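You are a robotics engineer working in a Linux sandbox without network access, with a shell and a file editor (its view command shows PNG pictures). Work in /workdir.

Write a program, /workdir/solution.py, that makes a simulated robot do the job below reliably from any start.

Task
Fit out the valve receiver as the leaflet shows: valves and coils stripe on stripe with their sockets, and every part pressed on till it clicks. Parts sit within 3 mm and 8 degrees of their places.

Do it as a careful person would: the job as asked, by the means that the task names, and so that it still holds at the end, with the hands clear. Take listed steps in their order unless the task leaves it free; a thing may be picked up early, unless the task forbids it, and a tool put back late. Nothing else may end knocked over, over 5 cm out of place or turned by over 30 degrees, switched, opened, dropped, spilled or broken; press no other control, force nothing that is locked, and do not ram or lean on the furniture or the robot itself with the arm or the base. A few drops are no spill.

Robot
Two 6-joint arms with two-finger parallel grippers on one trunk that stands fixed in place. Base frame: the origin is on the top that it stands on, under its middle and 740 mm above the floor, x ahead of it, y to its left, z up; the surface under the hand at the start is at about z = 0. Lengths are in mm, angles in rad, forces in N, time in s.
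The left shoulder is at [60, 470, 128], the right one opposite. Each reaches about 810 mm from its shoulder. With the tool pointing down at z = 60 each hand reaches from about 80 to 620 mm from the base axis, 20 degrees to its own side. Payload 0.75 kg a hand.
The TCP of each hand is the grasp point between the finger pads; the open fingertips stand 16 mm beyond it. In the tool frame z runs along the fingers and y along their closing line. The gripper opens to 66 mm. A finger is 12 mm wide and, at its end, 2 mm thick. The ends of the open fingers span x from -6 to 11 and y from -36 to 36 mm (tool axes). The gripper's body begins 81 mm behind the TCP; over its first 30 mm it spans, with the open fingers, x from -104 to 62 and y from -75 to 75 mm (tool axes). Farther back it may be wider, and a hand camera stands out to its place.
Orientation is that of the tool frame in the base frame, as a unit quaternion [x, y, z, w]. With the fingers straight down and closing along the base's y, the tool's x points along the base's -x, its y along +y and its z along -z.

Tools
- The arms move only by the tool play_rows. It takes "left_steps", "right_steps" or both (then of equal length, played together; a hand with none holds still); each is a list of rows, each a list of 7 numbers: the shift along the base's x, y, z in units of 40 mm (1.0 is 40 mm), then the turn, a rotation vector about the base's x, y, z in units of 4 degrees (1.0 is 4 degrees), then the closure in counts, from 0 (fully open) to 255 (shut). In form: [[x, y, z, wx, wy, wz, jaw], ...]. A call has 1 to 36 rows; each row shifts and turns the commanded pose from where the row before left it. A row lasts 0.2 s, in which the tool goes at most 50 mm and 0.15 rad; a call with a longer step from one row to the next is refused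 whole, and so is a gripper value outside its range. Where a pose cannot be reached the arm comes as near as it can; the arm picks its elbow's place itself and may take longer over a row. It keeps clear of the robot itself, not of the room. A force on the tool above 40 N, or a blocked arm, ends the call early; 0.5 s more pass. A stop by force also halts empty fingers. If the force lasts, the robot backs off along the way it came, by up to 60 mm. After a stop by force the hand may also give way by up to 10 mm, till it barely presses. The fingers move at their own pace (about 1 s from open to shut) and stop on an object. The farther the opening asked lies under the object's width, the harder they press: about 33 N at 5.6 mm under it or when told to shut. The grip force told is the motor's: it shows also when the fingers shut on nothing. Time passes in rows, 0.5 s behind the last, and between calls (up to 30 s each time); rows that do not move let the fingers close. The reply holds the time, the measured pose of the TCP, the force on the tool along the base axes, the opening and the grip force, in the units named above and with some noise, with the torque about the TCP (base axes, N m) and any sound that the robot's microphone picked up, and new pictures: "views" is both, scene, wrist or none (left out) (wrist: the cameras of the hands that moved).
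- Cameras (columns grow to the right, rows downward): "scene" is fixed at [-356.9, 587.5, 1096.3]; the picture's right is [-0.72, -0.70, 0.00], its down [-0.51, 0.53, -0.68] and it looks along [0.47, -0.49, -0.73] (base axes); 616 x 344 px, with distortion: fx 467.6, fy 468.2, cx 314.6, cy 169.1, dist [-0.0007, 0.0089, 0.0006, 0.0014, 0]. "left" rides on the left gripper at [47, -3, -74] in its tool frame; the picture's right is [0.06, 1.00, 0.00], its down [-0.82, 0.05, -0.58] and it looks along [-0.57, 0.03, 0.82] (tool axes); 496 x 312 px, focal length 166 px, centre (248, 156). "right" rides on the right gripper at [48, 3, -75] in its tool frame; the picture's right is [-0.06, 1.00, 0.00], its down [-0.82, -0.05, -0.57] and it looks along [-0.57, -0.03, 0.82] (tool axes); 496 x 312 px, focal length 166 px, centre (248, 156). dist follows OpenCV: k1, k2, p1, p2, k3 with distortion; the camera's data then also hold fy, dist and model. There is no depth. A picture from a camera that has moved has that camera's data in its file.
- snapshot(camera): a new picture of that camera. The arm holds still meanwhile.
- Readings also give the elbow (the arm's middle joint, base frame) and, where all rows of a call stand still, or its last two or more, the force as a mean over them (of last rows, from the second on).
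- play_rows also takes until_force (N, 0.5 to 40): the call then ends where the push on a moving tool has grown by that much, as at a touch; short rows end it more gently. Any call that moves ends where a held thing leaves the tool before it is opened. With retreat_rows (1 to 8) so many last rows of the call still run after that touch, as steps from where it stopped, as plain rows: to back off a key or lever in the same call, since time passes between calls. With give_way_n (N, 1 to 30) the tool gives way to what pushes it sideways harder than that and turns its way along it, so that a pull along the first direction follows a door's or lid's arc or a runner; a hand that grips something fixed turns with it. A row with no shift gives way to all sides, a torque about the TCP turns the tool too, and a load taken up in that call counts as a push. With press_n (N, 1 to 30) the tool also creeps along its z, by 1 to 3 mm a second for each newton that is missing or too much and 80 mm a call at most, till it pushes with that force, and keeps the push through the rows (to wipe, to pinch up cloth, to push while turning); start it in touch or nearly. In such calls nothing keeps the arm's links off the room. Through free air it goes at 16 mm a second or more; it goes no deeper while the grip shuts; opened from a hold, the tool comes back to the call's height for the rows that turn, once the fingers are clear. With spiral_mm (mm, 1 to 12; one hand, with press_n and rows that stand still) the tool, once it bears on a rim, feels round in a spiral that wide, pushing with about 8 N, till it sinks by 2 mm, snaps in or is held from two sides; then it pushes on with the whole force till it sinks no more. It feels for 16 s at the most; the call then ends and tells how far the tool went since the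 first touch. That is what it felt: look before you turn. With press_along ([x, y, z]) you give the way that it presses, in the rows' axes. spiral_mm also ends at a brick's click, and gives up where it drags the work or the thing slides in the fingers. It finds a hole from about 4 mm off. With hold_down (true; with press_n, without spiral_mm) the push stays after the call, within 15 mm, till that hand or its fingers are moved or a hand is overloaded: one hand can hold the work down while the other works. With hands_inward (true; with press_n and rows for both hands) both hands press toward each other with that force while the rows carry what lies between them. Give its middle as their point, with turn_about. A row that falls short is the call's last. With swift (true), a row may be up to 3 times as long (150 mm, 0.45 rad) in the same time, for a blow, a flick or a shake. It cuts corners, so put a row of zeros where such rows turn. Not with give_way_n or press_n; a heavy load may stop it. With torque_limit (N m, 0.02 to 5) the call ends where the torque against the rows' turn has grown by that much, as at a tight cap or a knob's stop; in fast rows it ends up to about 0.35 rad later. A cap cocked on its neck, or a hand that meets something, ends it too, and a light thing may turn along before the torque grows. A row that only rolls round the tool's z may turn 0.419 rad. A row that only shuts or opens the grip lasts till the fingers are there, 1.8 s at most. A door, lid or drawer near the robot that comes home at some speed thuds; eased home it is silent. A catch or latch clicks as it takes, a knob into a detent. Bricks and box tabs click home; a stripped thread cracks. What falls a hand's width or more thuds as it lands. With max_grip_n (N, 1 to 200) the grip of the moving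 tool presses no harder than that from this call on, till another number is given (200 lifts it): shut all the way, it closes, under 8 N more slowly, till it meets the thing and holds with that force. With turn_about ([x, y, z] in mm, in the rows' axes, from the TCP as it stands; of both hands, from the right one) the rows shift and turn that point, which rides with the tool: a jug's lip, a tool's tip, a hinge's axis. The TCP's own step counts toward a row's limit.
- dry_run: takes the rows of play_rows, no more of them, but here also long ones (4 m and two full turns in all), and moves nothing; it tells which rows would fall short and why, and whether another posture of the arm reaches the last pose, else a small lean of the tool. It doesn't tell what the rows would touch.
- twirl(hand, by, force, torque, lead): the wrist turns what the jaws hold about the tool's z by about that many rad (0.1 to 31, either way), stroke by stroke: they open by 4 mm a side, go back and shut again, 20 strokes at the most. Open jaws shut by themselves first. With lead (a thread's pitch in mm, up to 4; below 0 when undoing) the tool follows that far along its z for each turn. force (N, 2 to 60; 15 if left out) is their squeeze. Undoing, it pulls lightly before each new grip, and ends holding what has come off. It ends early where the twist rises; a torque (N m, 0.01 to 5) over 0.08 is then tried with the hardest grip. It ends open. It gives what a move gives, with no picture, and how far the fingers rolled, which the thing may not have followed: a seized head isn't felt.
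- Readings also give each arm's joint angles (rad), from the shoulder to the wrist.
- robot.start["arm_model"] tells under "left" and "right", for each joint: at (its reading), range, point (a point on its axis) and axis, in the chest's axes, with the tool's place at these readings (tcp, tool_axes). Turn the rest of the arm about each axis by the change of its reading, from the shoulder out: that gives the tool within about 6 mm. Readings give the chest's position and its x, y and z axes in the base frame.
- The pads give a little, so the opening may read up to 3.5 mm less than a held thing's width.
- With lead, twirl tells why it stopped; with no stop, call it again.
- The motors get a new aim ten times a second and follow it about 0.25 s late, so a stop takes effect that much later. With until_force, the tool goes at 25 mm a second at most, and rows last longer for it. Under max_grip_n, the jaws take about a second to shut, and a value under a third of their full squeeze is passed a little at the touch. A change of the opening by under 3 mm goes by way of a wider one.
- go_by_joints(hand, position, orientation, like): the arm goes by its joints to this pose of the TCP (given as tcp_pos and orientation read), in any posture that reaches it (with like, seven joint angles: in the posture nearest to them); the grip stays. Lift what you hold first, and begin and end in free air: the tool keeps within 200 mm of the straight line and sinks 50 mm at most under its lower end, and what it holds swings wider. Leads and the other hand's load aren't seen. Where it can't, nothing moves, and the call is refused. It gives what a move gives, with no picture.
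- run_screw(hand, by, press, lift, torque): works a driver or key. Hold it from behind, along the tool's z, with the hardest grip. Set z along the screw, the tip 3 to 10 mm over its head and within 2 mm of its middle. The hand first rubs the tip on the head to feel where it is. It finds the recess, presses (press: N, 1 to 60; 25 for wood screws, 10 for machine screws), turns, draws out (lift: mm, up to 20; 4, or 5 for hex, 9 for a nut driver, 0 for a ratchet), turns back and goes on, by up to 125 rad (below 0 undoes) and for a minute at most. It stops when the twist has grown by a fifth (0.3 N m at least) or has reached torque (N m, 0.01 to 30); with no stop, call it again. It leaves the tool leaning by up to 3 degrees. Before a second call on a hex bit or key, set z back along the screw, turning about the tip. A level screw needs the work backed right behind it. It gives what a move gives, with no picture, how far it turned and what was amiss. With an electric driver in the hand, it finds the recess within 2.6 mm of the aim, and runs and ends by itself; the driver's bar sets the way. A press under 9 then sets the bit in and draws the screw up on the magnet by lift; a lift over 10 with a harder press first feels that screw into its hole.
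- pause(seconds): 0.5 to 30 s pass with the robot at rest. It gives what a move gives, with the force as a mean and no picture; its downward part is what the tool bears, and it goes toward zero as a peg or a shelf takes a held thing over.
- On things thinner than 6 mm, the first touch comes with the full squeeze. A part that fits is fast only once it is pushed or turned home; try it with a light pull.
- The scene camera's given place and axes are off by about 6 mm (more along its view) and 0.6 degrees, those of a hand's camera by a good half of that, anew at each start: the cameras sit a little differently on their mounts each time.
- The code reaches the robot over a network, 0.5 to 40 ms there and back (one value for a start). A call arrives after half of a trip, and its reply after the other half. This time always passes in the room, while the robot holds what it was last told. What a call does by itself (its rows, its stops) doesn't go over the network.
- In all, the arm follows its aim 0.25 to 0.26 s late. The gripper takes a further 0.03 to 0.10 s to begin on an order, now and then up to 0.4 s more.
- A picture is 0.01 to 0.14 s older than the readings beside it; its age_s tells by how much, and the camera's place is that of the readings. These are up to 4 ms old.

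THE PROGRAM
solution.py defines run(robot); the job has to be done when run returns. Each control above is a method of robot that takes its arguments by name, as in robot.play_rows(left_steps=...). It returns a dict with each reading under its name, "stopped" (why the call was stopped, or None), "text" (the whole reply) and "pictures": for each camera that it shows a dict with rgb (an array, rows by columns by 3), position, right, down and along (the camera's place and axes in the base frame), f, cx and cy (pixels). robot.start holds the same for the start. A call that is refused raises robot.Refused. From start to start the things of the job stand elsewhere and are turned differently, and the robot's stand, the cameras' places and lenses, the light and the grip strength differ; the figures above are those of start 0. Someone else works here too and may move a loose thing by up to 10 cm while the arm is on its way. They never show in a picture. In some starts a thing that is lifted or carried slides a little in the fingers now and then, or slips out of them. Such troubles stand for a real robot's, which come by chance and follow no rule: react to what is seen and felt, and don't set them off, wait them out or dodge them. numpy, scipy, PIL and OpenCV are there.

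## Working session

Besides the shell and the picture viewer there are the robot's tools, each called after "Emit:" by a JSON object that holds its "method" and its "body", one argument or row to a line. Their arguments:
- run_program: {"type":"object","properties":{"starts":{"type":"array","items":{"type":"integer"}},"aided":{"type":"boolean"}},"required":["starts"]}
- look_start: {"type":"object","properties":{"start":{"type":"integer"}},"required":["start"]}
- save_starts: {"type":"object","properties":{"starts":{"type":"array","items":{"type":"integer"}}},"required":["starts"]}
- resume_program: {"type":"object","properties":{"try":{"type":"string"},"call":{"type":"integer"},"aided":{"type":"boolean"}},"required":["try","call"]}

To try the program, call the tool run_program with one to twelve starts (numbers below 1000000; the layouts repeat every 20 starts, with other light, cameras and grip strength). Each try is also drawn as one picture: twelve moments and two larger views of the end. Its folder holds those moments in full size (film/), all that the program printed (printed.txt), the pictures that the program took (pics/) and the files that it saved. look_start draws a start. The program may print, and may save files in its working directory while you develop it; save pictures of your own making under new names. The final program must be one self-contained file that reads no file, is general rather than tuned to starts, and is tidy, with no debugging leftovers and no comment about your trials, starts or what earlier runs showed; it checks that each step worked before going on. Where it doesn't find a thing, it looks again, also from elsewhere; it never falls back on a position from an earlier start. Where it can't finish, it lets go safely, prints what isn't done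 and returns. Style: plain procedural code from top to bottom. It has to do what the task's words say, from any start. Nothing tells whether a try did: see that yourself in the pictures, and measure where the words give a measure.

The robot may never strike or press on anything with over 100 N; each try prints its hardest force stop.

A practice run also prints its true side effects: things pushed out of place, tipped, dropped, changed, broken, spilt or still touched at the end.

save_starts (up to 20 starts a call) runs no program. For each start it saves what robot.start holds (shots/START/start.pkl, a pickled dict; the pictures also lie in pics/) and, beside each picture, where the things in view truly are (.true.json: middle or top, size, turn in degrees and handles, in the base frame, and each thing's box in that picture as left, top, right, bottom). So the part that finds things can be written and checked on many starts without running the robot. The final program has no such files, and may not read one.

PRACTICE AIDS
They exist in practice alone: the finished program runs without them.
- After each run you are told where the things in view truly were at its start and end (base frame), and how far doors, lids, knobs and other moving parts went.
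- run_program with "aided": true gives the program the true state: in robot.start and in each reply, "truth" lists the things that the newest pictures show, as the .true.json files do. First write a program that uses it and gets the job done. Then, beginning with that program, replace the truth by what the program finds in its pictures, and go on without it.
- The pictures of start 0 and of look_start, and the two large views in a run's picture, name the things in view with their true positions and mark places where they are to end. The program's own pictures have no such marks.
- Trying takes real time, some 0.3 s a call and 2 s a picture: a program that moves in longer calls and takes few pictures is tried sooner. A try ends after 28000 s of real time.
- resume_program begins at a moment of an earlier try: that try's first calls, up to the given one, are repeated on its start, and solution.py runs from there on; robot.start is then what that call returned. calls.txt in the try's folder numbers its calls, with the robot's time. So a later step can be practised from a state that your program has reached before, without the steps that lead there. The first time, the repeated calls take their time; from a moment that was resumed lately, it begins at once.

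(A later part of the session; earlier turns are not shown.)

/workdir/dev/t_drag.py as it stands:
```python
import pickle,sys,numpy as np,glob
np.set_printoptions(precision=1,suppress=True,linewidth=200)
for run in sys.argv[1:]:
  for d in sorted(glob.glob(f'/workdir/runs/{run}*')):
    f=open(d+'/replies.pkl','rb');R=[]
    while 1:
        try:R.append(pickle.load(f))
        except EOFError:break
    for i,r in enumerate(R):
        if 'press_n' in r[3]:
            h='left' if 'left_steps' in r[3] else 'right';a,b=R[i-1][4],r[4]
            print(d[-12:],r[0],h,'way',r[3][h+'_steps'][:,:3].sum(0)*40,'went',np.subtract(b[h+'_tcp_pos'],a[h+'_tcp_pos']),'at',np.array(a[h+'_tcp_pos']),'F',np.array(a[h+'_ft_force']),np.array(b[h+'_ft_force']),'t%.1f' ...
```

Emit:
{"method": "run_program", "body": {
  "starts": [714,700,701,719,712,708],
  "aided": true
}}

```text
start 714: the program ran to its end; ended at 468 s after 201 calls; force stops 0; side effects: none; picture: runs/043_start714/film.png
truly, at the start (base frame, mm): small valve middle [141.0, 119.0, 15.0], turned -3.0 degrees; small valve middle [272.0, 179.0, 24.0], turned -149.0 degrees; tall valve middle [281.0, -282.0, 31.0], turned 95.0 degrees; black metal valve middle [207.0, -219.0, 22.0], turned -89.0 degrees; red coil middle [374.0, -334.0, 51.0], turned 150.0 degrees; green coil middle [227.0, -87.0, 24.0], turned 62.0 degrees; blue crystal middle [448.0, -388.0, 5.0], turned 103.0 degrees; yellow crystal middle [528.0, -294.0, 14.0], turned 127.0 degrees; screening can middle [522.0, 198.0, 56.0], turned -18.0 degrees; fluted knob middle [519.0, -38.0, 20.0], turned 180.0 degrees; screening can middle [449.0, 145.0, 56.0], turned -137.0 degrees; fluted knob middle [116.0, -18.0, 11.0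], turned -63.0 degrees; receiver chassis middle [374.0, -64.0, 65.0], turned -90.0 degrees; blue work board middle [374.0, -64.0, 13.0], turned -90.0 degrees; green t-shirt middle [328.0, -518.0, 42.0], its own corners (two of the hem, then the upper outer ends) [[292.0, -397.0, 2.0], [195.0, -551.0, 11.0], [265.0, -576.0, 11.0], [342.0, -465.0, 1.0]], the middle of its top edge [277.0, -623.0, 8.0], 12% lying open; receiver leaflet middle [666.0, -62.0, 133.0], turned -90.0 degrees
truly, at the end (base frame, mm): small valve middle [141.0, 119.0, 15.0], turned -3.0 degrees; small valve middle [271.0, 179.0, 24.0], turned -149.0 degrees; tall valve middle [280.0, -283.0, 31.0], turned 95.0 degrees; black metal valve middle [-19.0, -376.0, 16.0], turned 169.0 degrees; red coil middle [373.0, -334.0, 51.0], turned 150.0 degrees; green coil middle [227.0, -87.0, 25.0], turned 62.0 degrees; blue crystal middle [448.0, -388.0, 5.0], turned 103.0 degrees; yellow crystal middle [528.0, -294.0, 14.0], turned 127.0 degrees; screening can middle [522.0, 198.0, 56.0], turned -18.0 degrees; fluted knob middle [315.0, -165.0, 76.0], turned 128.0 degrees; screening can middle [449.0, 145.0, 56.0], turned -137.0 degrees; fluted knob middle [315.0, 47.0, 76.0], turned -4.0 degrees; orange t-shirt middle [278.0, 398.0, 51.0], its own corners (two of the hem, then the upper outer ends) [[279.0, 484.0, 1.0], [250.0, 446.0, 2.0], [187.0, 320.0, 1.0], [208.0, 464.0, 1.0]], the middle of its top edge [241.0, 344.0, 77.0], 11% lying open; green t-shirt middle [328.0, -518.0, 42.0], its own corners (two of the hem, then the upper outer ends) [[292.0, -397.0, 2.0], [195.0, -551.0, 11.0], [265.0, -576.0, 11.0], [342.0, -465.0, 1.0]], the middle of its top edge [277.0, -623.0, 8.0], 12% lying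 open; folded blue t-shirt middle [583.0, 387.0, 29.0], turned -89.0 degrees; folded blue t-shirt middle [588.0, 393.0, 10.0], turned -91.0 degrees
Stopped early: min() iterable argument is empty
Not fitted: small valve, small valve, screening can, screening can, red coil, green coil, tall valve, black metal valve, yellow crystal, blue crystal
real 650 cpu 161 calls 201 views 68 seated 2

start 700: the program ran to its end; ended at 530 s after 232 calls; force stops 0; side effects: none; picture: runs/043_start700/film.png
truly, at the start (base frame, mm): small valve middle [541.0, 170.0, 21.0], turned -74.0 degrees; small valve middle [228.0, -11.0, 24.0], turned -87.0 degrees; tall valve middle [420.0, -369.0, 24.0], turned 71.0 degrees; black metal valve middle [176.0, -260.0, 42.0], turned 109.0 degrees; red coil middle [419.0, -251.0, 25.0], turned -31.0 degrees; green coil middle [514.0, -135.0, 24.0], turned 57.0 degrees; blue crystal middle [250.0, -278.0, 14.0], turned -48.0 degrees; yellow crystal middle [559.0, -398.0, 5.0], turned -17.0 degrees; screening can middle [292.0, 202.0, 56.0], turned 109.0 degrees; fluted knob middle [235.0, 78.0, 20.0], turned 1.0 degrees; screening can middle [162.0, 135.0, 20.0], turned 98.0 degrees; fluted knob middle [504.0, 44.0, 20.0], turned -80.0 degrees; receiver chassis middle [374.0, -64.0, 65.0], turned -90.0 degrees; blue work board middle [374.0, -64.0, 13.0], turned -90.0 degrees; orange t-shirt middle [278.0, 398.0, 51.0], its own corners (two of the hem, then the upper outer ends) [[279.0, 484.0, 1.0], [250.0, 446.0, 2.0], [187.0, 320.0, 1.0], [207.0, 464.0, 1.0]], the middle of its top edge [241.0, 344.0, 77.0], 11% lying open; green t-shirt middle [329.0, -518.0, 42.0], its own corners (two of the hem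, then the upper outer ends) [[293.0, -397.0, 2.0], [195.0, -551.0, 11.0], [266.0, -576.0, 11.0], [343.0, -464.0, 1.0]], the middle of its top edge [277.0, -623.0, 8.0], 12% lying open
truly, at the end (base frame, mm): small valve middle [574.0, 208.0, 15.0], turned -55.0 degrees; small valve middle [228.0, -11.0, 24.0], turned -87.0 degrees; tall valve middle [443.0, -381.0, 22.0], turned 91.0 degrees; black metal valve middle [109.0, -202.0, 16.0], turned 41.0 degrees; red coil middle [419.0, -251.0, 25.0], turned -31.0 degrees; green coil middle [514.0, -135.0, 24.0], turned 57.0 degrees; blue crystal middle [224.0, -241.0, 14.0], turned -43.0 degrees; yellow crystal middle [562.0, -419.0, 5.0], turned -8.0 degrees; screening can middle [292.0, 202.0, 56.0], turned 109.0 degrees; fluted knob middle [316.0, 48.0, 76.0], turned 15.0 degrees; screening can middle [162.0, 135.0, 20.0], turned 98.0 degrees; fluted knob middle [316.0, -164.0, 76.0], turned -35.0 degrees; orange t-shirt middle [278.0, 398.0, 51.0], its own corners (two of the hem, then the upper outer ends) [[279.0, 484.0, 1.0], [250.0, 446.0, 2.0], [187.0, 320.0, 1.0], [207.0, 464.0, 1.0]], the middle of its top edge [241.0, 344.0, 77.0], 11% lying open; green t-shirt middle [329.0, -518.0, 42.0], its own corners (two of the hem, then the upper outer ends) [[293.0, -397.0, 2.0], [195.0, -551.0, 11.0], [266.0, -576.0, 11.0], [343.0, -464.0, 1.0]], the middle of its top edge [277.0, -623.0, 8.0], 12% lying open; grey caddy middle [319.0, 688.0, 21.0], turned -90.0 degrees; folded blue t-shirt middle [582.0, 387.0, 29.0], turned -89.0 degrees
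Not fitted: small valve, small valve, screening can, screening can, red coil, green coil, tall valve, black metal valve, yellow crystal, blue crystal
real 679 cpu 160 calls 232 views 71 seated 2

start 701: the program ran to its end; ended at 748 s after 315 calls; force stops 0; side effects: rx metal on the floor; picture: runs/043_start701/film.png
truly, at the start (base frame, mm): small valve middle [254.0, 83.0, 24.0], turned -163.0 degrees; small valve middle [282.0, 146.0, 24.0], turned -111.0 degrees; tall valve middle [419.0, -324.0, 29.0], turned 42.0 degrees; black metal valve middle [233.0, -111.0, 24.0], turned -130.0 degrees; red coil middle [474.0, -382.0, 40.0], turned -101.0 degrees; green coil middle [195.0, -249.0, 40.0], turned -41.0 degrees; blue crystal middle [504.0, -21.0, 14.0], turned -68.0 degrees; yellow crystal middle [183.0, -316.0, 5.0], turned -11.0 degrees; screening can middle [347.0, 158.0, 56.0], turned 175.0 degrees; fluted knob middle [151.0, -67.0, 11.0], turned -149.0 degrees; screening can middle [127.0, 180.0, 47.0], turned 157.0 degrees; fluted knob middle [501.0, 37.0, 20.0], turned 146.0 degrees; receiver chassis middle [374.0, -64.0, 65.0], turned -90.0 degrees; blue work board middle [374.0, -64.0, 13.0], turned -90.0 degrees; orange t-shirt middle [278.0, 398.0, 51.0], its own corners (two of the hem, then the upper outer ends) [[279.0, 484.0, 1.0], [250.0, 446.0, 2.0], [187.0, 320.0, 1.0], [207.0, 464.0, 1.0]], the middle of its top edge [241.0, 344.0, 77.0], 11% lying open; receiver leaflet middle [652.0, -91.0, 133.0], turned -89.0 degrees
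truly, at the end (base frame, mm): small valve middle [254.0, 83.0, 24.0], turned -163.0 degrees; small valve middle [244.0, 183.0, 24.0], turned -90.0 degrees; tall valve middle [417.0, -329.0, 29.0], turned 38.0 degrees; red coil middle [474.0, -382.0, 40.0], turned -101.0 degrees; green coil middle [195.0, -249.0, 40.0], turned -41.0 degrees; yellow crystal middle [164.0, -319.0, 5.0], turned -9.0 degrees; screening can middle [332.0, 216.0, 28.0], turned -178.0 degrees; fluted knob middle [316.0, 48.0, 76.0], turned -173.0 degrees; screening can middle [127.0, 180.0, 47.0], turned 157.0 degrees; fluted knob middle [316.0, -164.0, 76.0], turned -172.0 degrees; orange t-shirt middle [278.0, 398.0, 51.0], its own corners (two of the hem, then the upper outer ends) [[279.0, 484.0, 1.0], [250.0, 446.0, 2.0], [187.0, 320.0, 1.0], [207.0, 464.0, 1.0]], the middle of its top edge [241.0, 344.0, 77.0], 11% lying open; green t-shirt middle [329.0, -518.0, 42.0], its own corners (two of the hem, then the upper outer ends) [[293.0, -397.0, 2.0], [195.0, -551.0, 11.0], [266.0, -576.0, 11.0], [343.0, -464.0, 1.0]], the middle of its top edge [277.0, -623.0, 8.0], 12% lying open; folded blue t-shirt middle [582.0, 387.0, 29.0], turned -89.0 degrees; grey caddy middle [319.0, 688.0, 21.0], turned -90.0 degrees; folded blue t-shirt middle [588.0, 394.0, 10.0], turned -91.0 degrees; receiver chassis middle [374.0, -64.0, 65.0], turned -90.0 degrees
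Stopped early: min() iterable argument is empty
Not fitted: small valve, small valve, screening can, screening can, red coil, green coil, tall valve, black metal valve, yellow crystal, blue crystal
real 894 cpu 217 calls 315 views 97 seated 2

start 719: the program ran to its end; ended at 656 s after 260 calls; force stops 0; side effects: none; picture: runs/043_start719/film.png
truly, at the start (base frame, mm): small valve middle [321.0, 280.0, 15.0], turned 1.0 degrees; small valve middle [202.0, 104.0, 41.0], turned -37.0 degrees; tall valve middle [506.0, -126.0, 30.0], turned 93.0 degrees; black metal valve middle [543.0, -372.0, 42.0], turned -159.0 degrees; red coil middle [179.0, -83.0, 40.0], turned -95.0 degrees; green coil middle [470.0, -281.0, 25.0], turned -89.0 degrees; blue crystal middle [210.0, -349.0, 13.0], turned -127.0 degrees; yellow crystal middle [221.0, -170.0, 14.0], turned -46.0 degrees; screening can middle [588.0, 202.0, 20.0], turned -88.0 degrees; fluted knob middle [144.0, 84.0, 11.0], turned 155.0 degrees; screening can middle [249.0, 46.0, 56.0], turned -179.0 degrees; fluted knob middle [515.0, -2.0, 20.0], turned 48.0 degrees; receiver chassis middle [374.0, -64.0, 65.0], turned -90.0 degrees; blue work board middle [374.0, -64.0, 13.0], turned -90.0 degrees; green t-shirt middle [329.0, -518.0, 42.0], its own corners (two of the hem, then the upper outer ends) [[293.0, -397.0, 2.0], [195.0, -551.0, 11.0], [266.0, -576.0, 11.0], [343.0, -464.0, 1.0]], the middle of its top edge [277.0, -623.0, 8.0], 12% lying open; receiver leaflet middle [655.0, -67.0, 133.0], turned -92.0 degrees
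truly, at the end (base frame, mm): small valve middle [321.0, 280.0, 15.0], turned 1.0 degrees; small valve middle [140.0, 78.0, 15.0], turned -65.0 degrees; tall valve middle [504.0, -88.0, 30.0], turned 98.0 degrees; black metal valve middle [543.0, -372.0, 42.0], turned -159.0 degrees; red coil middle [143.0, -44.0, 16.0], turned -140.0 degrees; green coil middle [469.0, -280.0, 25.0], turned -89.0 degrees; blue crystal middle [185.0, -350.0, 5.0], turned -147.0 degrees; yellow crystal middle [221.0, -150.0, 14.0], turned -56.0 degrees; screening can middle [588.0, 202.0, 20.0], turned -88.0 degrees; fluted knob middle [316.0, 49.0, 76.0], turned 96.0 degrees; screening can middle [249.0, 46.0, 56.0], turned -179.0 degrees; fluted knob middle [316.0, -163.0, 76.0], turned -51.0 degrees; orange t-shirt middle [278.0, 398.0, 51.0], its own corners (two of the hem, then the upper outer ends) [[279.0, 484.0, 1.0], [250.0, 446.0, 2.0], [187.0, 320.0, 1.0], [207.0, 464.0, 1.0]], the middle of its top edge [241.0, 345.0, 77.0], 11% lying open; green t-shirt middle [329.0, -518.0, 42.0], its own corners (two of the hem, then the upper outer ends) [[293.0, -397.0, 2.0], [195.0, -551.0, 11.0], [266.0, -576.0, 11.0], [343.0, -464.0, 1.0]], the middle of its top edge [277.0, -623.0, 8.0], 12% lying open; folded blue t-shirt middle [582.0, 387.0, 29.0], turned -89.0 degrees; folded blue t-shirt middle [588.0, 394.0, 10.0], turned -91.0 degrees
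Not fitted: small valve, small valve, screening can, screening can, red coil, green coil, tall valve, black metal valve, yellow crystal, blue crystal
real 808 cpu 211 calls 260 views 79 seated 2

start 712: the program ran to its end; ended at 695 s after 286 calls; force stops 0; side effects: rx red on the floor; picture: runs/043_start712/film.png
truly, at the start (base frame, mm): small valve middle [146.0, 45.0, 15.0], turned -10.0 degrees; small valve middle [549.0, -85.0, 15.0], turned 2.0 degrees; tall valve middle [445.0, -369.0, 22.0], turned 75.0 degrees; black metal valve middle [550.0, -325.0, 42.0], turned 2.0 degrees; red coil middle [245.0, -71.0, 25.0], turned 34.0 degrees; green coil middle [177.0, -59.0, 40.0], turned 121.0 degrees; blue crystal middle [192.0, -304.0, 5.0], turned -10.0 degrees; yellow crystal middle [378.0, -388.0, 5.0], turned -179.0 degrees; screening can middle [557.0, 189.0, 47.0], turned -99.0 degrees; fluted knob middle [241.0, 219.0, 20.0], turned 30.0 degrees; screening can middle [488.0, 152.0, 56.0], turned 35.0 degrees; fluted knob middle [315.0, 122.0, 20.0], turned 150.0 degrees; receiver chassis middle [374.0, -64.0, 65.0], turned -90.0 degrees; blue work board middle [374.0, -64.0, 13.0], turned -90.0 degrees; green t-shirt middle [328.0, -518.0, 42.0], its own corners (two of the hem, then the upper outer ends) [[292.0, -397.0, 2.0], [195.0, -551.0, 11.0], [265.0, -576.0, 11.0], [342.0, -465.0, 1.0]], the middle of its top edge [277.0, -623.0, 8.0], 12% lying open; receiver leaflet middle [659.0, -64.0, 133.0], turned -90.0 degrees
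truly, at the end (base frame, mm): small valve middle [146.0, 45.0, 15.0], turned -10.0 degrees; small valve middle [549.0, -85.0, 15.0], turned 2.0 degrees; tall valve middle [446.0, -424.0, 20.0], turned 73.0 degrees; black metal valve middle [617.0, -372.0, 16.0], turned 61.0 degrees; green coil middle [177.0, -59.0, 40.0], turned 121.0 degrees; blue crystal middle [192.0, -304.0, 5.0], turned -10.0 degrees; yellow crystal middle [402.0, -381.0, 5.0], turned 170.0 degrees; screening can middle [557.0, 189.0, 47.0], turned -99.0 degrees; fluted knob middle [316.0, 48.0, 76.0], turned -55.0 degrees; screening can middle [488.0, 152.0, 56.0], turned 35.0 degrees; fluted knob middle [316.0, -164.0, 76.0], turned 132.0 degrees; orange t-shirt middle [278.0, 398.0, 51.0], its own corners (two of the hem, then the upper outer ends) [[279.0, 484.0, 1.0], [250.0, 446.0, 2.0], [187.0, 320.0, 1.0], [208.0, 464.0, 1.0]], the middle of its top edge [241.0, 344.0, 77.0], 11% lying open; green t-shirt middle [328.0, -518.0, 42.0], its own corners (two of the hem, then the upper outer ends) [[292.0, -397.0, 2.0], [195.0, -551.0, 11.0], [265.0, -576.0, 11.0], [342.0, -465.0, 1.0]], the middle of its top edge [277.0, -623.0, 8.0], 12% lying open; grey caddy middle [319.0, 688.0, 21.0], turned -90.0 degrees; folded blue t-shirt middle [583.0, 387.0, 29.0], turned -89.0 degrees; folded blue t-shirt middle [588.0, 393.0, 10.0], turned -91.0 degrees
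Stopped early: min() iterable argument is empty
Not fitted: small valve, small valve, screening can, screening can, red coil, green coil, tall valve, black metal valve, yellow crystal, blue crystal
real 878 cpu 228 calls 286 views 94 seated 2

start 708: the program ran to its end; ended at 510 s after 215 calls; force stops 1, the hardest at 43 N; side effects: none; picture: runs/043_start708/film.png
truly, at the start (base frame, mm): small valve middle [214.0, 49.0, 22.0], turned 92.0 degrees; small valve middle [240.0, -139.0, 24.0], turned -59.0 degrees; tall valve middle [506.0, -148.0, 30.0], turned -87.0 degrees; black metal valve middle [299.0, -316.0, 24.0], turned -178.0 degrees; red coil middle [195.0, -21.0, 40.0], turned 114.0 degrees; green coil middle [418.0, -357.0, 23.0], turned 165.0 degrees; blue crystal middle [535.0, -379.0, 5.0], turned 67.0 degrees; yellow crystal middle [244.0, -314.0, 14.0], turned -55.0 degrees; screening can middle [278.0, 125.0, 56.0], turned -125.0 degrees; fluted knob middle [133.0, 37.0, 11.0], turned -34.0 degrees; screening can middle [472.0, 122.0, 56.0], turned -90.0 degrees; fluted knob middle [205.0, 245.0, 11.0], turned -62.0 degrees; orange t-shirt middle [278.0, 398.0, 51.0], its own corners (two of the hem, then the upper outer ends) [[279.0, 484.0, 1.0], [250.0, 446.0, 2.0], [187.0, 320.0, 1.0], [208.0, 464.0, 1.0]], the middle of its top edge [241.0, 344.0, 77.0], 11% lying open; green t-shirt middle [328.0, -518.0, 42.0], its own corners (two of the hem, then the upper outer ends) [[292.0, -397.0, 2.0], [195.0, -551.0, 11.0], [265.0, -576.0, 11.0], [342.0, -465.0, 1.0]], the middle of its top edge [277.0, -623.0, 8.0], 12% lying open; grey caddy middle [319.0, 688.0, 21.0], turned -90.0 degrees; receiver chassis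 middle [374.0, -64.0, 65.0], turned -90.0 degrees
truly, at the end (base frame, mm): small valve middle [214.0, 49.0, 22.0], turned 92.0 degrees; small valve middle [227.0, -114.0, 24.0], turned -65.0 degrees; tall valve middle [500.0, -101.0, 30.0], turned -82.0 degrees; black metal valve middle [321.0, -312.0, 24.0], turned -163.0 degrees; red coil middle [144.0, -40.0, 16.0], turned 117.0 degrees; green coil middle [418.0, -357.0, 23.0], turned 165.0 degrees; blue crystal middle [535.0, -379.0, 5.0], turned 67.0 degrees; yellow crystal middle [220.0, -270.0, 14.0], turned -60.0 degrees; screening can middle [278.0, 125.0, 56.0], turned -125.0 degrees; fluted knob middle [316.0, -164.0, 76.0], turned -66.0 degrees; screening can middle [472.0, 122.0, 56.0], turned -90.0 degrees; fluted knob middle [316.0, 48.0, 76.0], turned -35.0 degrees; orange t-shirt middle [278.0, 398.0, 51.0], its own corners (two of the hem, then the upper outer ends) [[279.0, 484.0, 1.0], [250.0, 446.0, 2.0], [187.0, 320.0, 1.0], [208.0, 464.0, 1.0]], the middle of its top edge [241.0, 344.0, 77.0], 11% lying open; green t-shirt middle [328.0, -518.0, 42.0], its own corners (two of the hem, then the upper outer ends) [[292.0, -397.0, 2.0], [195.0, -551.0, 11.0], [265.0, -576.0, 11.0], [342.0, -465.0, 1.0]], the middle of its top edge [277.0, -623.0, 8.0], 12% lying open; grey caddy middle [319.0, 688.0, 21.0], turned -90.0 degrees; folded blue t-shirt middle [583.0, 387.0, 29.0], turned -89.0 degrees
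Not fitted: small valve, small valve, screening can, screening can, red coil, green coil, tall valve, black metal valve, yellow crystal, blue crystal
real 662 cpu 148 calls 215 views 64 seated 2
```

```bash
cd /workdir/dev; for r in ../runs/043*; do echo $r; python3 nv.py $(basename $r) | grep "fluted " | cut -c1-130; grep "PUSH\|drag\|!! play_rows stop" $r/notes.txt | cut -d' ' -f3- | cut -c1-120 | tr '\n' ' ' | sed 's/PUSH /\n  /g'; echo; done; python3 t_drag.py 043 | awk '{$1="";print}' | cut -c1-170 | head -30
```

```text
../runs/043_start700
56 fluted  22l: . . o51ssll shut+1^ g |68 FIT3 g sslllpp!pO . left[0.9 -1.2 -2.2] #11
84 fluted  31l: . -0.23
88 LOST fluted knob [535.8 53.5 19.5] P100(0.85)
100 fluted  27l: .49 . o65ssll shut-2^^ g |113 FIT4 g ssllllp!pO . left[0.5 -0.7 -1.2]

  blue crystal [281.6 -268.1 14.6] [-0.74 -0.67 -0.01] drag 17.89 [-27.0 46.8 0.0] (296,-282,28 h45 l0 r0) PUSHED [-26.1 36.8 -0.6] [-0.67 -0.74 -0.03] [[224.00 -241.00 14.00] -43.00 90] 
  yellow crystal [591.8 -388.6 2.9] [0.28 0.96 -0.01] drag 35.33 [-0.0 -43.0 0.0] (597,-348,19 h0 l0 r0) PUSHED [2.3 -20.4 1.6] [0.14 0.99 -0.03] [[562.00 -419.00 5.00] -8.00 90] 
  small valve [573.2 179.7 18.5] [-0.74 -0.64 0.19] drag 35.98 [31.5 54.6 0.0] (546,133,29 h45 l16 r0) PUSHED [32.8 38.5 -5.1] [-0.85 -0.53 -0.01] [[574.00 208.00 15.00] -55.00 92] 
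  tall valve [451.5 -359.6 23.5] [0.10 -0.97 -0.20] drag 23.80 [37.2 -21.5 0.0] (408,-338,28 h180 l0 r0) PUSHED [23.3 -11.7 -1.6] [0.01 -0.99 -0.16] [[443.00 -381.00 22.00] 91.00 100] 
  black metal valve [208.0 -249.9 42.1] [0.00 0.00 1.00] drag 6.12 [-31.5 54.6 0.0] (223,-277,20 h135 l16 r0) PUSHED [-66.7 58.0 -26.6] [-0.74 0.66 -0.10] [[109.00 -202.00 16.00] 41.00 95] 
../runs/043_start701
55 fluted  22l: . . o65ssl shut-0^^ g |67 FIT3 g ssllrrr g sslllllp!pO . left[0.7 -1.1 -2.4] #11
93 fluted  33l: . . o65sll shut-1^ g |104 flat10 g slll down
112 fluted  22r: . . o65ssll shut-0^ g |125 FIT3 g ssllllpp!pO . left[0.8 -0.2 -2.1]

  yellow crystal [166.4 -303.3 5.2] [0.19 0.98 -0.01] drag 11.47 [-29.4 -17.0 0.0] (193,-291,19 h0 l0 r0) PUSHED [-19.0 -3.3 -0.1] [0.16 0.99 0.01] [[164.00 -319.00 5.00] -9.00 90] 
  small valve [265.2 158.5 23.7] [-0.94 0.34 -0.03] drag 37.91 [-31.5 54.6 0.0] (288,115,28 h-75 l0 r0) PUSHED [-37.4 36.4 -1.0] [-1.00 -0.00 -0.03] [[244.00 183.00 24.00] -90.00 91] 
  tall valve [403.1 -312.7 28.7] [0.65 -0.75 0.09] drag 65.95 [37.2 21.5 0.0] (368,-332,29 h29 l16 r0) PUSHED [-2.2 -4.4 0.5] [0.55 -0.83 0.10] [[417.00 -329.00 29.00] 38.00 86] 
  blue crystal [487.6 -9.2 13.6] [-0.92 -0.38 0.01] drag 57.79 [0.0 34.0 0.0] (487,-32,29 h75 l25 r0) PUSHED [-8.1 13.4 0.5] [-0.72 -0.69 -0.03] [[496.00 -7.00 14.00] -47.00 90] 
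  black metal valve [217.0 -99.6 23.4] [-0.75 0.65 -0.11] drag 22.84 [-0.0 -63.0 0.0] (221,-58,28 h45 l0 r0) 
../runs/043_start708
54 fluted  22l: . . o65ssl shut-2^ g |65 FIT4 g sslllllpp!pO . left[1.0 -0.5 -1.9] #11
83 fluted  24r: . . o65ssl shut-1^ g |95 FIT4 g sslllpp!pO . left[1.0 -0.7 -1.8]

  small valve [234.3 -138.9 23.3] [-0.85 -0.52 -0.03] drag 21.03 [-21.5 37.2 0.0] (245,-169,28 h-165 l0 r0) PUSHED [-13.2 24.6 0.3] [-0.90 -0.44 -0.05] [[227.00 -114.00 24.00] -65.00 93] 
  yellow crystal [238.0 -314.1 14.0] [-0.82 -0.57 0.00] drag 16.82 [-31.5 54.6 0.0] (250,-334,28 h119 l0 r0) !! play_rows stopped in row 3 (right hand): the force on the tool passed its limit at 43 N (the readings are from after  PUSHED [-24.1 43.6 -0.1] [-0.85 -0.52 -0.02] [[220.00 -270.00 14.00] -60.00 90] 
  red coil [188.9 -21.0 40.0] [-0.00 0.00 1.00] drag 5.33 [-43.0 0.0 0.0] (222,-21,29 h180 l16 r0) PUSHED [-50.5 -18.1 -25.5] [-0.89 -0.45 0.02] [[144.00 -40.00 16.00] 117.00 89] 
  tall valve [499.7 -148.2 28.4] [0.06 -0.99 0.10] drag 57.93 [0.0 63.0 0.0] (493,-224,28 h180 l0 r0) PUSHED [-6.4 46.8 0.3] [0.14 -0.98 0.10] [[500.00 -101.00 30.00] -82.00 84] 
  black metal valve [293.4 -316.3 23.0] [-0.03 1.00 -0.06] drag 26.56 [43.0 0.0 0.0] (254,-314,40 h165 l0 r0) PUSHED [21.3 4.0 -0.4] [-0.29 0.95 -0.07] [[321.00 -312.00 24.00] -163.00 95] 
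../runs/043_start712
59 fluted  21l: . . o65ssll shut+1^ g |71 FIT2 g ssllll!pO . left[0.4 -0.6 0.2] #11
85 fluted  26l: . . o51ssll shut-1^ g.34 |97 FIT6 g.39  g |100 flat12 g ssll down
108 fluted  23r: . . o65ssl shut-0^ g |120 FIT4 g ssllllp!pO . left[0.9 -0.5 -1.5]

  tall valve [437.8 -369.9 22.4] [0.91 -0.39 -0.10] drag 19.66 [-0.0 -63.0 0.0] (443,-327,28 h14 l0 r0) PUSHED [-1.6 -53.9 -2.3] [0.98 -0.16 0.08] [[443.00 -423.00 20.00] 76.00 86] 
  black metal valve [544.1 -326.6 42.1] [-0.00 -0.00 1.00] drag 11.34 [37.2 -21.5 0.0] (514,-309,29 h-14 l25 r0) PUSHED [65.7 -48.1 -27.1] [0.82 -0.57 -0.10] [[617.00 -372.00 16.00] 61.00 95] 
  yellow crystal [371.4 -388.2 4.6] [0.03 -1.00 -0.01] drag 28.99 [29.4 17.0 0.0] (351,-400,20 h-90 l16 r0) PUSHED [23.3 6.7 0.5] [-0.19 -0.98 0.00] [[402.00 -381.00 5.00] 170.00 90] 
  red coil [240.9 -69.5 23.7] [0.55 -0.83 0.02] drag 28.16 [-31.5 -54.6 0.0] (262,-36,29 h14 l8 r0) 
../runs/043_start714
56 fluted  23l: . . o65sl shut+0^^ g |67 FIT4 g sssllllp!pO . left[0.5 -0.9 -2.4] #11
84 fluted  29r: . . o65ssl shut-0^ g |96 FIT3 g slllrrppppp!pO . left[0.7 0.3 -0.8]

  black metal valve [204.6 -223.2 21.8] [-0.95 0.01 -0.31] drag 29.36 [-21.5 -37.2 0.0] (225,-183,28 h75 l0 r0) 
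../runs/043_start719
93 fluted  22l: . . o65ssll shut-1^ g |105 FIT3 g slllrrrppppp!pO . left[0.5 -0.7 -2.6] #11
126 fluted  35r: . . o45ssll shut-1^ g |139 FIT2 g ssllllpp!pO . left[1.3 0.1 -0.9]

  red coil [187.0 -71.2 40.0] [-0.00 -0.00 1.00] drag 7.46 [-21.5 37.2 0.0] (203,-100,20 h119 l16 r0) PUSHED [-35.9 38.0 -25.6] [-0.63 0.78 0.02] [[143.00 -44.00 16.00] -140.00 89] 
  yellow crystal [228.9 -158.1 14.7] [-0.73 -0.68 -0.00] drag 7.14 [0.0 43.0 0.0] (231,-197,28 h-59 l0 r0) PUSHED [-0.1 18.9 0.4] [-0.84 -0.54 0.00] [[221.00 -150.00 14.00] -56.00 90] 
  blue crystal [217.4 -336.9 12.5] [-0.73 0.64 -0.25] drag 15.08 [-43.0 0.0 0.0] (255,-333,28 h29 l0 r0) PUSHED [-25.0 -1.3 -7.6] [-0.55 0.84 -0.02] [[185.00 -350.00 5.00] -147.00 90] 
  small valve [210.1 115.8 40.9] [0.00 0.00 1.00] drag 6.81 [-63.0 0.0 0.0] (246,120,28 h-120 l38 r0) PUSHED [-62.2 -26.4 -26.2] [-0.90 -0.44 -0.04] [[140.00 78.00 15.00] -65.00 92] 
  tall valve [513.3 -114.3 30.0] [-0.04 0.99 0.11] drag 49.42 [0.0 63.0 0.0] (507,-190,28 h180 l0 r0) PUSHED [-2.1 38.0 -0.3] [-0.15 0.98 0.12] [[504.00 -88.00 30.00] 98.00 84] 
 137 right way [-24.5 42.4 0. ] went [-26.1 40.3 -0.1] at [ 263. -287.4 24.9] F [-4.9 -2.1 20.4] [-3.1 -2.3 7.3] t4.1 None
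 158 right way [ -0. -38. 0.] went [ -2.6 -17.9 0.2] at [ 566.4 -356.5 16.1] F [-1.9 0.3 14. ] [5.2 5.5 5.6] t4.1 None
 181 left way [29. 50.2 0. ] went [29.2 50. 0.4] at [514.1 120.1 26.9] F [ 5.4 -5.1 8.6] [ 3.9 -1.9 0.6] t4.1 None
 201 right way [ 32.9 -19. 0. ] went [ 32.6 -19.8 -8.8] at [ 376.1 -347.6 25. ] F [-6.1 -2.2 21.8] [2.4 0.4 3.5] t4.1 None
 220 right way [-29. 50.2 0. ] went [-31. 49.6 1.5] at [ 192.3 -282.6 17.9] F [-2.2 -7.4 23.6] [-0.6 -0.4 1.7] t4.1 None
 149 right way [-25.1 -14.5 0. ] went [-21. -15.2 0.4] at [ 212.7 -302.6 16.4] F [-4.6 -2. 24.5] [ 1. -1.8 11.7] t4.2 None
 169 left way [-29. 50.2 0. ] went [-34.5 48.3 0.7] at [306.3 107.7 23.2] F [-3.9 7. 23.4] [-1.7 2.4 1.3] t4.1 None
 188 right way [32.9 19. 0. ] went [22.2 11.5 0.1] at [ 386.4 -340. 25.9] F [-3.4 -1.3 16.5] [-8.9 -3.6 2.1] t4.2 None
 209 right way [ 0. 29. 0.] went [ 7.1 20.3 0.1] at [502. -38.3 24.1] F [0.3 0.2 9.6] [9.2 5.2 8.4] t4.2 None
 231 right way [ -0. -58. 0.] went [ -1.5 -57.8 0.3] at [238.7 -68.9 26. ] F [-1.3 -3.5 18.5] [-1.7 -2.7 2.6] t4.1 None
 119 right way [-19. 32.9 0. ] went [-18.6 30.9 0. ] at [ 254. -176.2 24.7] F [-3. -3. 19.8] [-0.5 -1.7 4.2] t4.1 None
 140 right way [-29. 50.2 0. ] went [-29.2 49.1 0.1] at [ 256.2 -338.9 24.8] F [-1.2 -0.8 2.5] [ 0.3 -1.4 2. ] t4.1 None
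 159 right way [-38. 0. 0.] went [-39.1 -2.1 -6.2] at [230.6 -25.8 28. ] F [ 2. 2.7 10.6] [0.8 4.5 1.9] t4.1 None
 181 right way [ 0. 58. 0.] went [ 3.4 51.7 1.1] at [ 500.2 -226.4 25.3] F [-2.1 -0.7 16.8] [ 8.9 3.3 10.3] t4.1 None
 203 right way [38. 0. 0.] went [37.2 -1.7 -1.4] at [ 260. -319. 36.7] F [-8.3 -4.9 33.9] [0.4 0.8 5.6] t4.1 None
 144 right way [ -0. -58. 0.] went [ -1.4 -59.8 -6.9] at [ 451. -327.3 24.8] F [-2.1 -0.8 16.8] [2.6 0.5 0. ] t4.1 None
 164 right way [ 32.9 -19. 0. ] went [ 30.3 -23.3 -8.9] at [ 524.6 -307. 27.1] F [-4.4 -0.5 14. ] [2.2 1.3 1.7] t4.1 None
 183 right way [25.1 14.5 0. ] went [25.1 14. 0.1] at [ 360.8 -401.3 19.2] F [-2. 1.7 13.7] [2.9 2. 2.1] t4.2 None
 203 right way [-29. -50.2 0. ] went [-24.3 -54.2 -0.1] at [268.3 -39.9 27.3] F [-2.1 -1. 11.2] [-0.4 -3.7 2.7] t4.1 None
 124 right way [-19. -32.9 0. ] went [-20.9 -37.7 -4.6] at [ 227.4 -184.1 26.4] F [-3.8 -5.7 26.1] [-2. -3.1 0. ] t4.1 None
 163 right way [-19. 32.9 0. ] went [-19. 32.2 0.6] at [ 195.4 -112.9 15.9] F [-1.9 -8.4 22.4] [0.1 0.8 1.4] t4.1 None
 188 right way [ 0. 38. 0.] went [ 1.1 36.2 0.3] at [ 226.4 -208.3 24.7] F [-1. -1.6 15.5] [1.3 1.3 9. ] t4.1 None
 207 right way [-38. 0. 0.] went [-40.3 -2.4 -3.4] at [ 250.8 -346.6 25.1] F [-6.9 -3.9 25. ] [-1.7 -1.7 1.3] t4.2 None
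 226 left way [-58. 0. 0.] went [-54.4 4. -8.7] at [238. 107.9 28.2] F [-1.7 4.4 14.2] [-0.3 3.1 4.7] t4.1 None
 246 right way [ 0. 58. 0.] went [ 6. 49.1 -0.6] at [ 501.7 -201.5 26.8] F [2.1 1.4 9.6] [7.8 2.6 9.7] t4.2 None
```

```bash
cd /workdir; ls; ls src bak | head -80; wc -l src/*.py
```

```text
bak
dev
pics
runs
shots
solution.py
src
src_v1
start0
v
bak:
solution_040.py
src_025
src_030
src_036
src_038
src_040

src:
10_geometry.py
20_things.py
30_arms.py
40_cameras.py
43_colours.py
45_fitting.py
50_travel.py
55_survey.py
57_finding.py
58_room.py
60_planning.py
70_handling.py
90_run.py
   227 src/10_geometry.py
   137 src/20_things.py
   221 src/30_arms.py
   244 src/40_cameras.py
   103 src/43_colours.py
   226 src/45_fitting.py
   160 src/50_travel.py
    73 src/55_survey.py
   197 src/57_finding.py
   124 src/58_room.py
   184 src/60_planning.py
   422 src/70_handling.py
   169 src/90_run.py
  2487 total
```

```bash
cd /workdir; cp bak/solution_040.py solution.py; diff -u bak/src_040/60_planning.py src/60_planning.py | head -120; for f in src/*.py; do b=$(basename $f); echo $b $(diff bak/src_040/$b $f | wc -l); done
```

```text
--- bak/src_040/60_planning.py	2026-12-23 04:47:19.075161206 +0000
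+++ src/60_planning.py	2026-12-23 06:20:26.866130771 +0000
@@ -136,7 +136,7 @@
 
 def approaches(part, grasps):
     """The tool's poses from which the fingers, as they shut, turn the part into each grasp, the width that they must
-    clear, and the cost: squarely, askew to a crystal or a lying part, or rolled over a lying crystal."""
+    clear, and the cost: squarely, askew to a crystal or a lying part, or rolled over a lying crystal or a knob."""
     middles, upward, boxy = pose(position=np.outer(grasps.height, UP)), part.pose[2, :3], part.kind.turn_step == 90
     for roll in ROLLS if boxy and lies(part.pose) else ROLLS[:1]:
         for skew in SKEWS if boxy or lies(part.pose) else SKEWS[:1]:
@@ -145,6 +145,9 @@
             width = passing_width(part.kind, part.pose, grasps.width) / np.cos(np.radians(skew)) + 0.15 * abs(skew)
             cost = 0.25 * abs(skew) + 8 * (abs(skew) > 30) + 0.6 * abs(roll) + 2.5 * np.linalg.norm(lift)
             yield middles @ askew @ inverse(middles) @ grasps.poses, width, cost
+    for roll in ROLLS[1:] if part.kind.length < part.kind.widest and not lies(part.pose) else ():
+        askew = shift(*PAD) @ pose(rx(np.radians(roll))) @ shift(*-PAD)
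+        yield raised(grasps.poses @ askew, 0.15 * abs(roll)), grasps.width + 0.2 * abs(roll), 1.2 * abs(roll)
 
 
 def choose_grasp(part, plan, ground, may_fit):
10_geometry.py 0
20_things.py 4
30_arms.py 0
40_cameras.py 0
43_colours.py 0
45_fitting.py 0
50_travel.py 0
55_survey.py 0
57_finding.py 2
58_room.py 0
60_planning.py 8
70_handling.py 101
90_run.py 22
```

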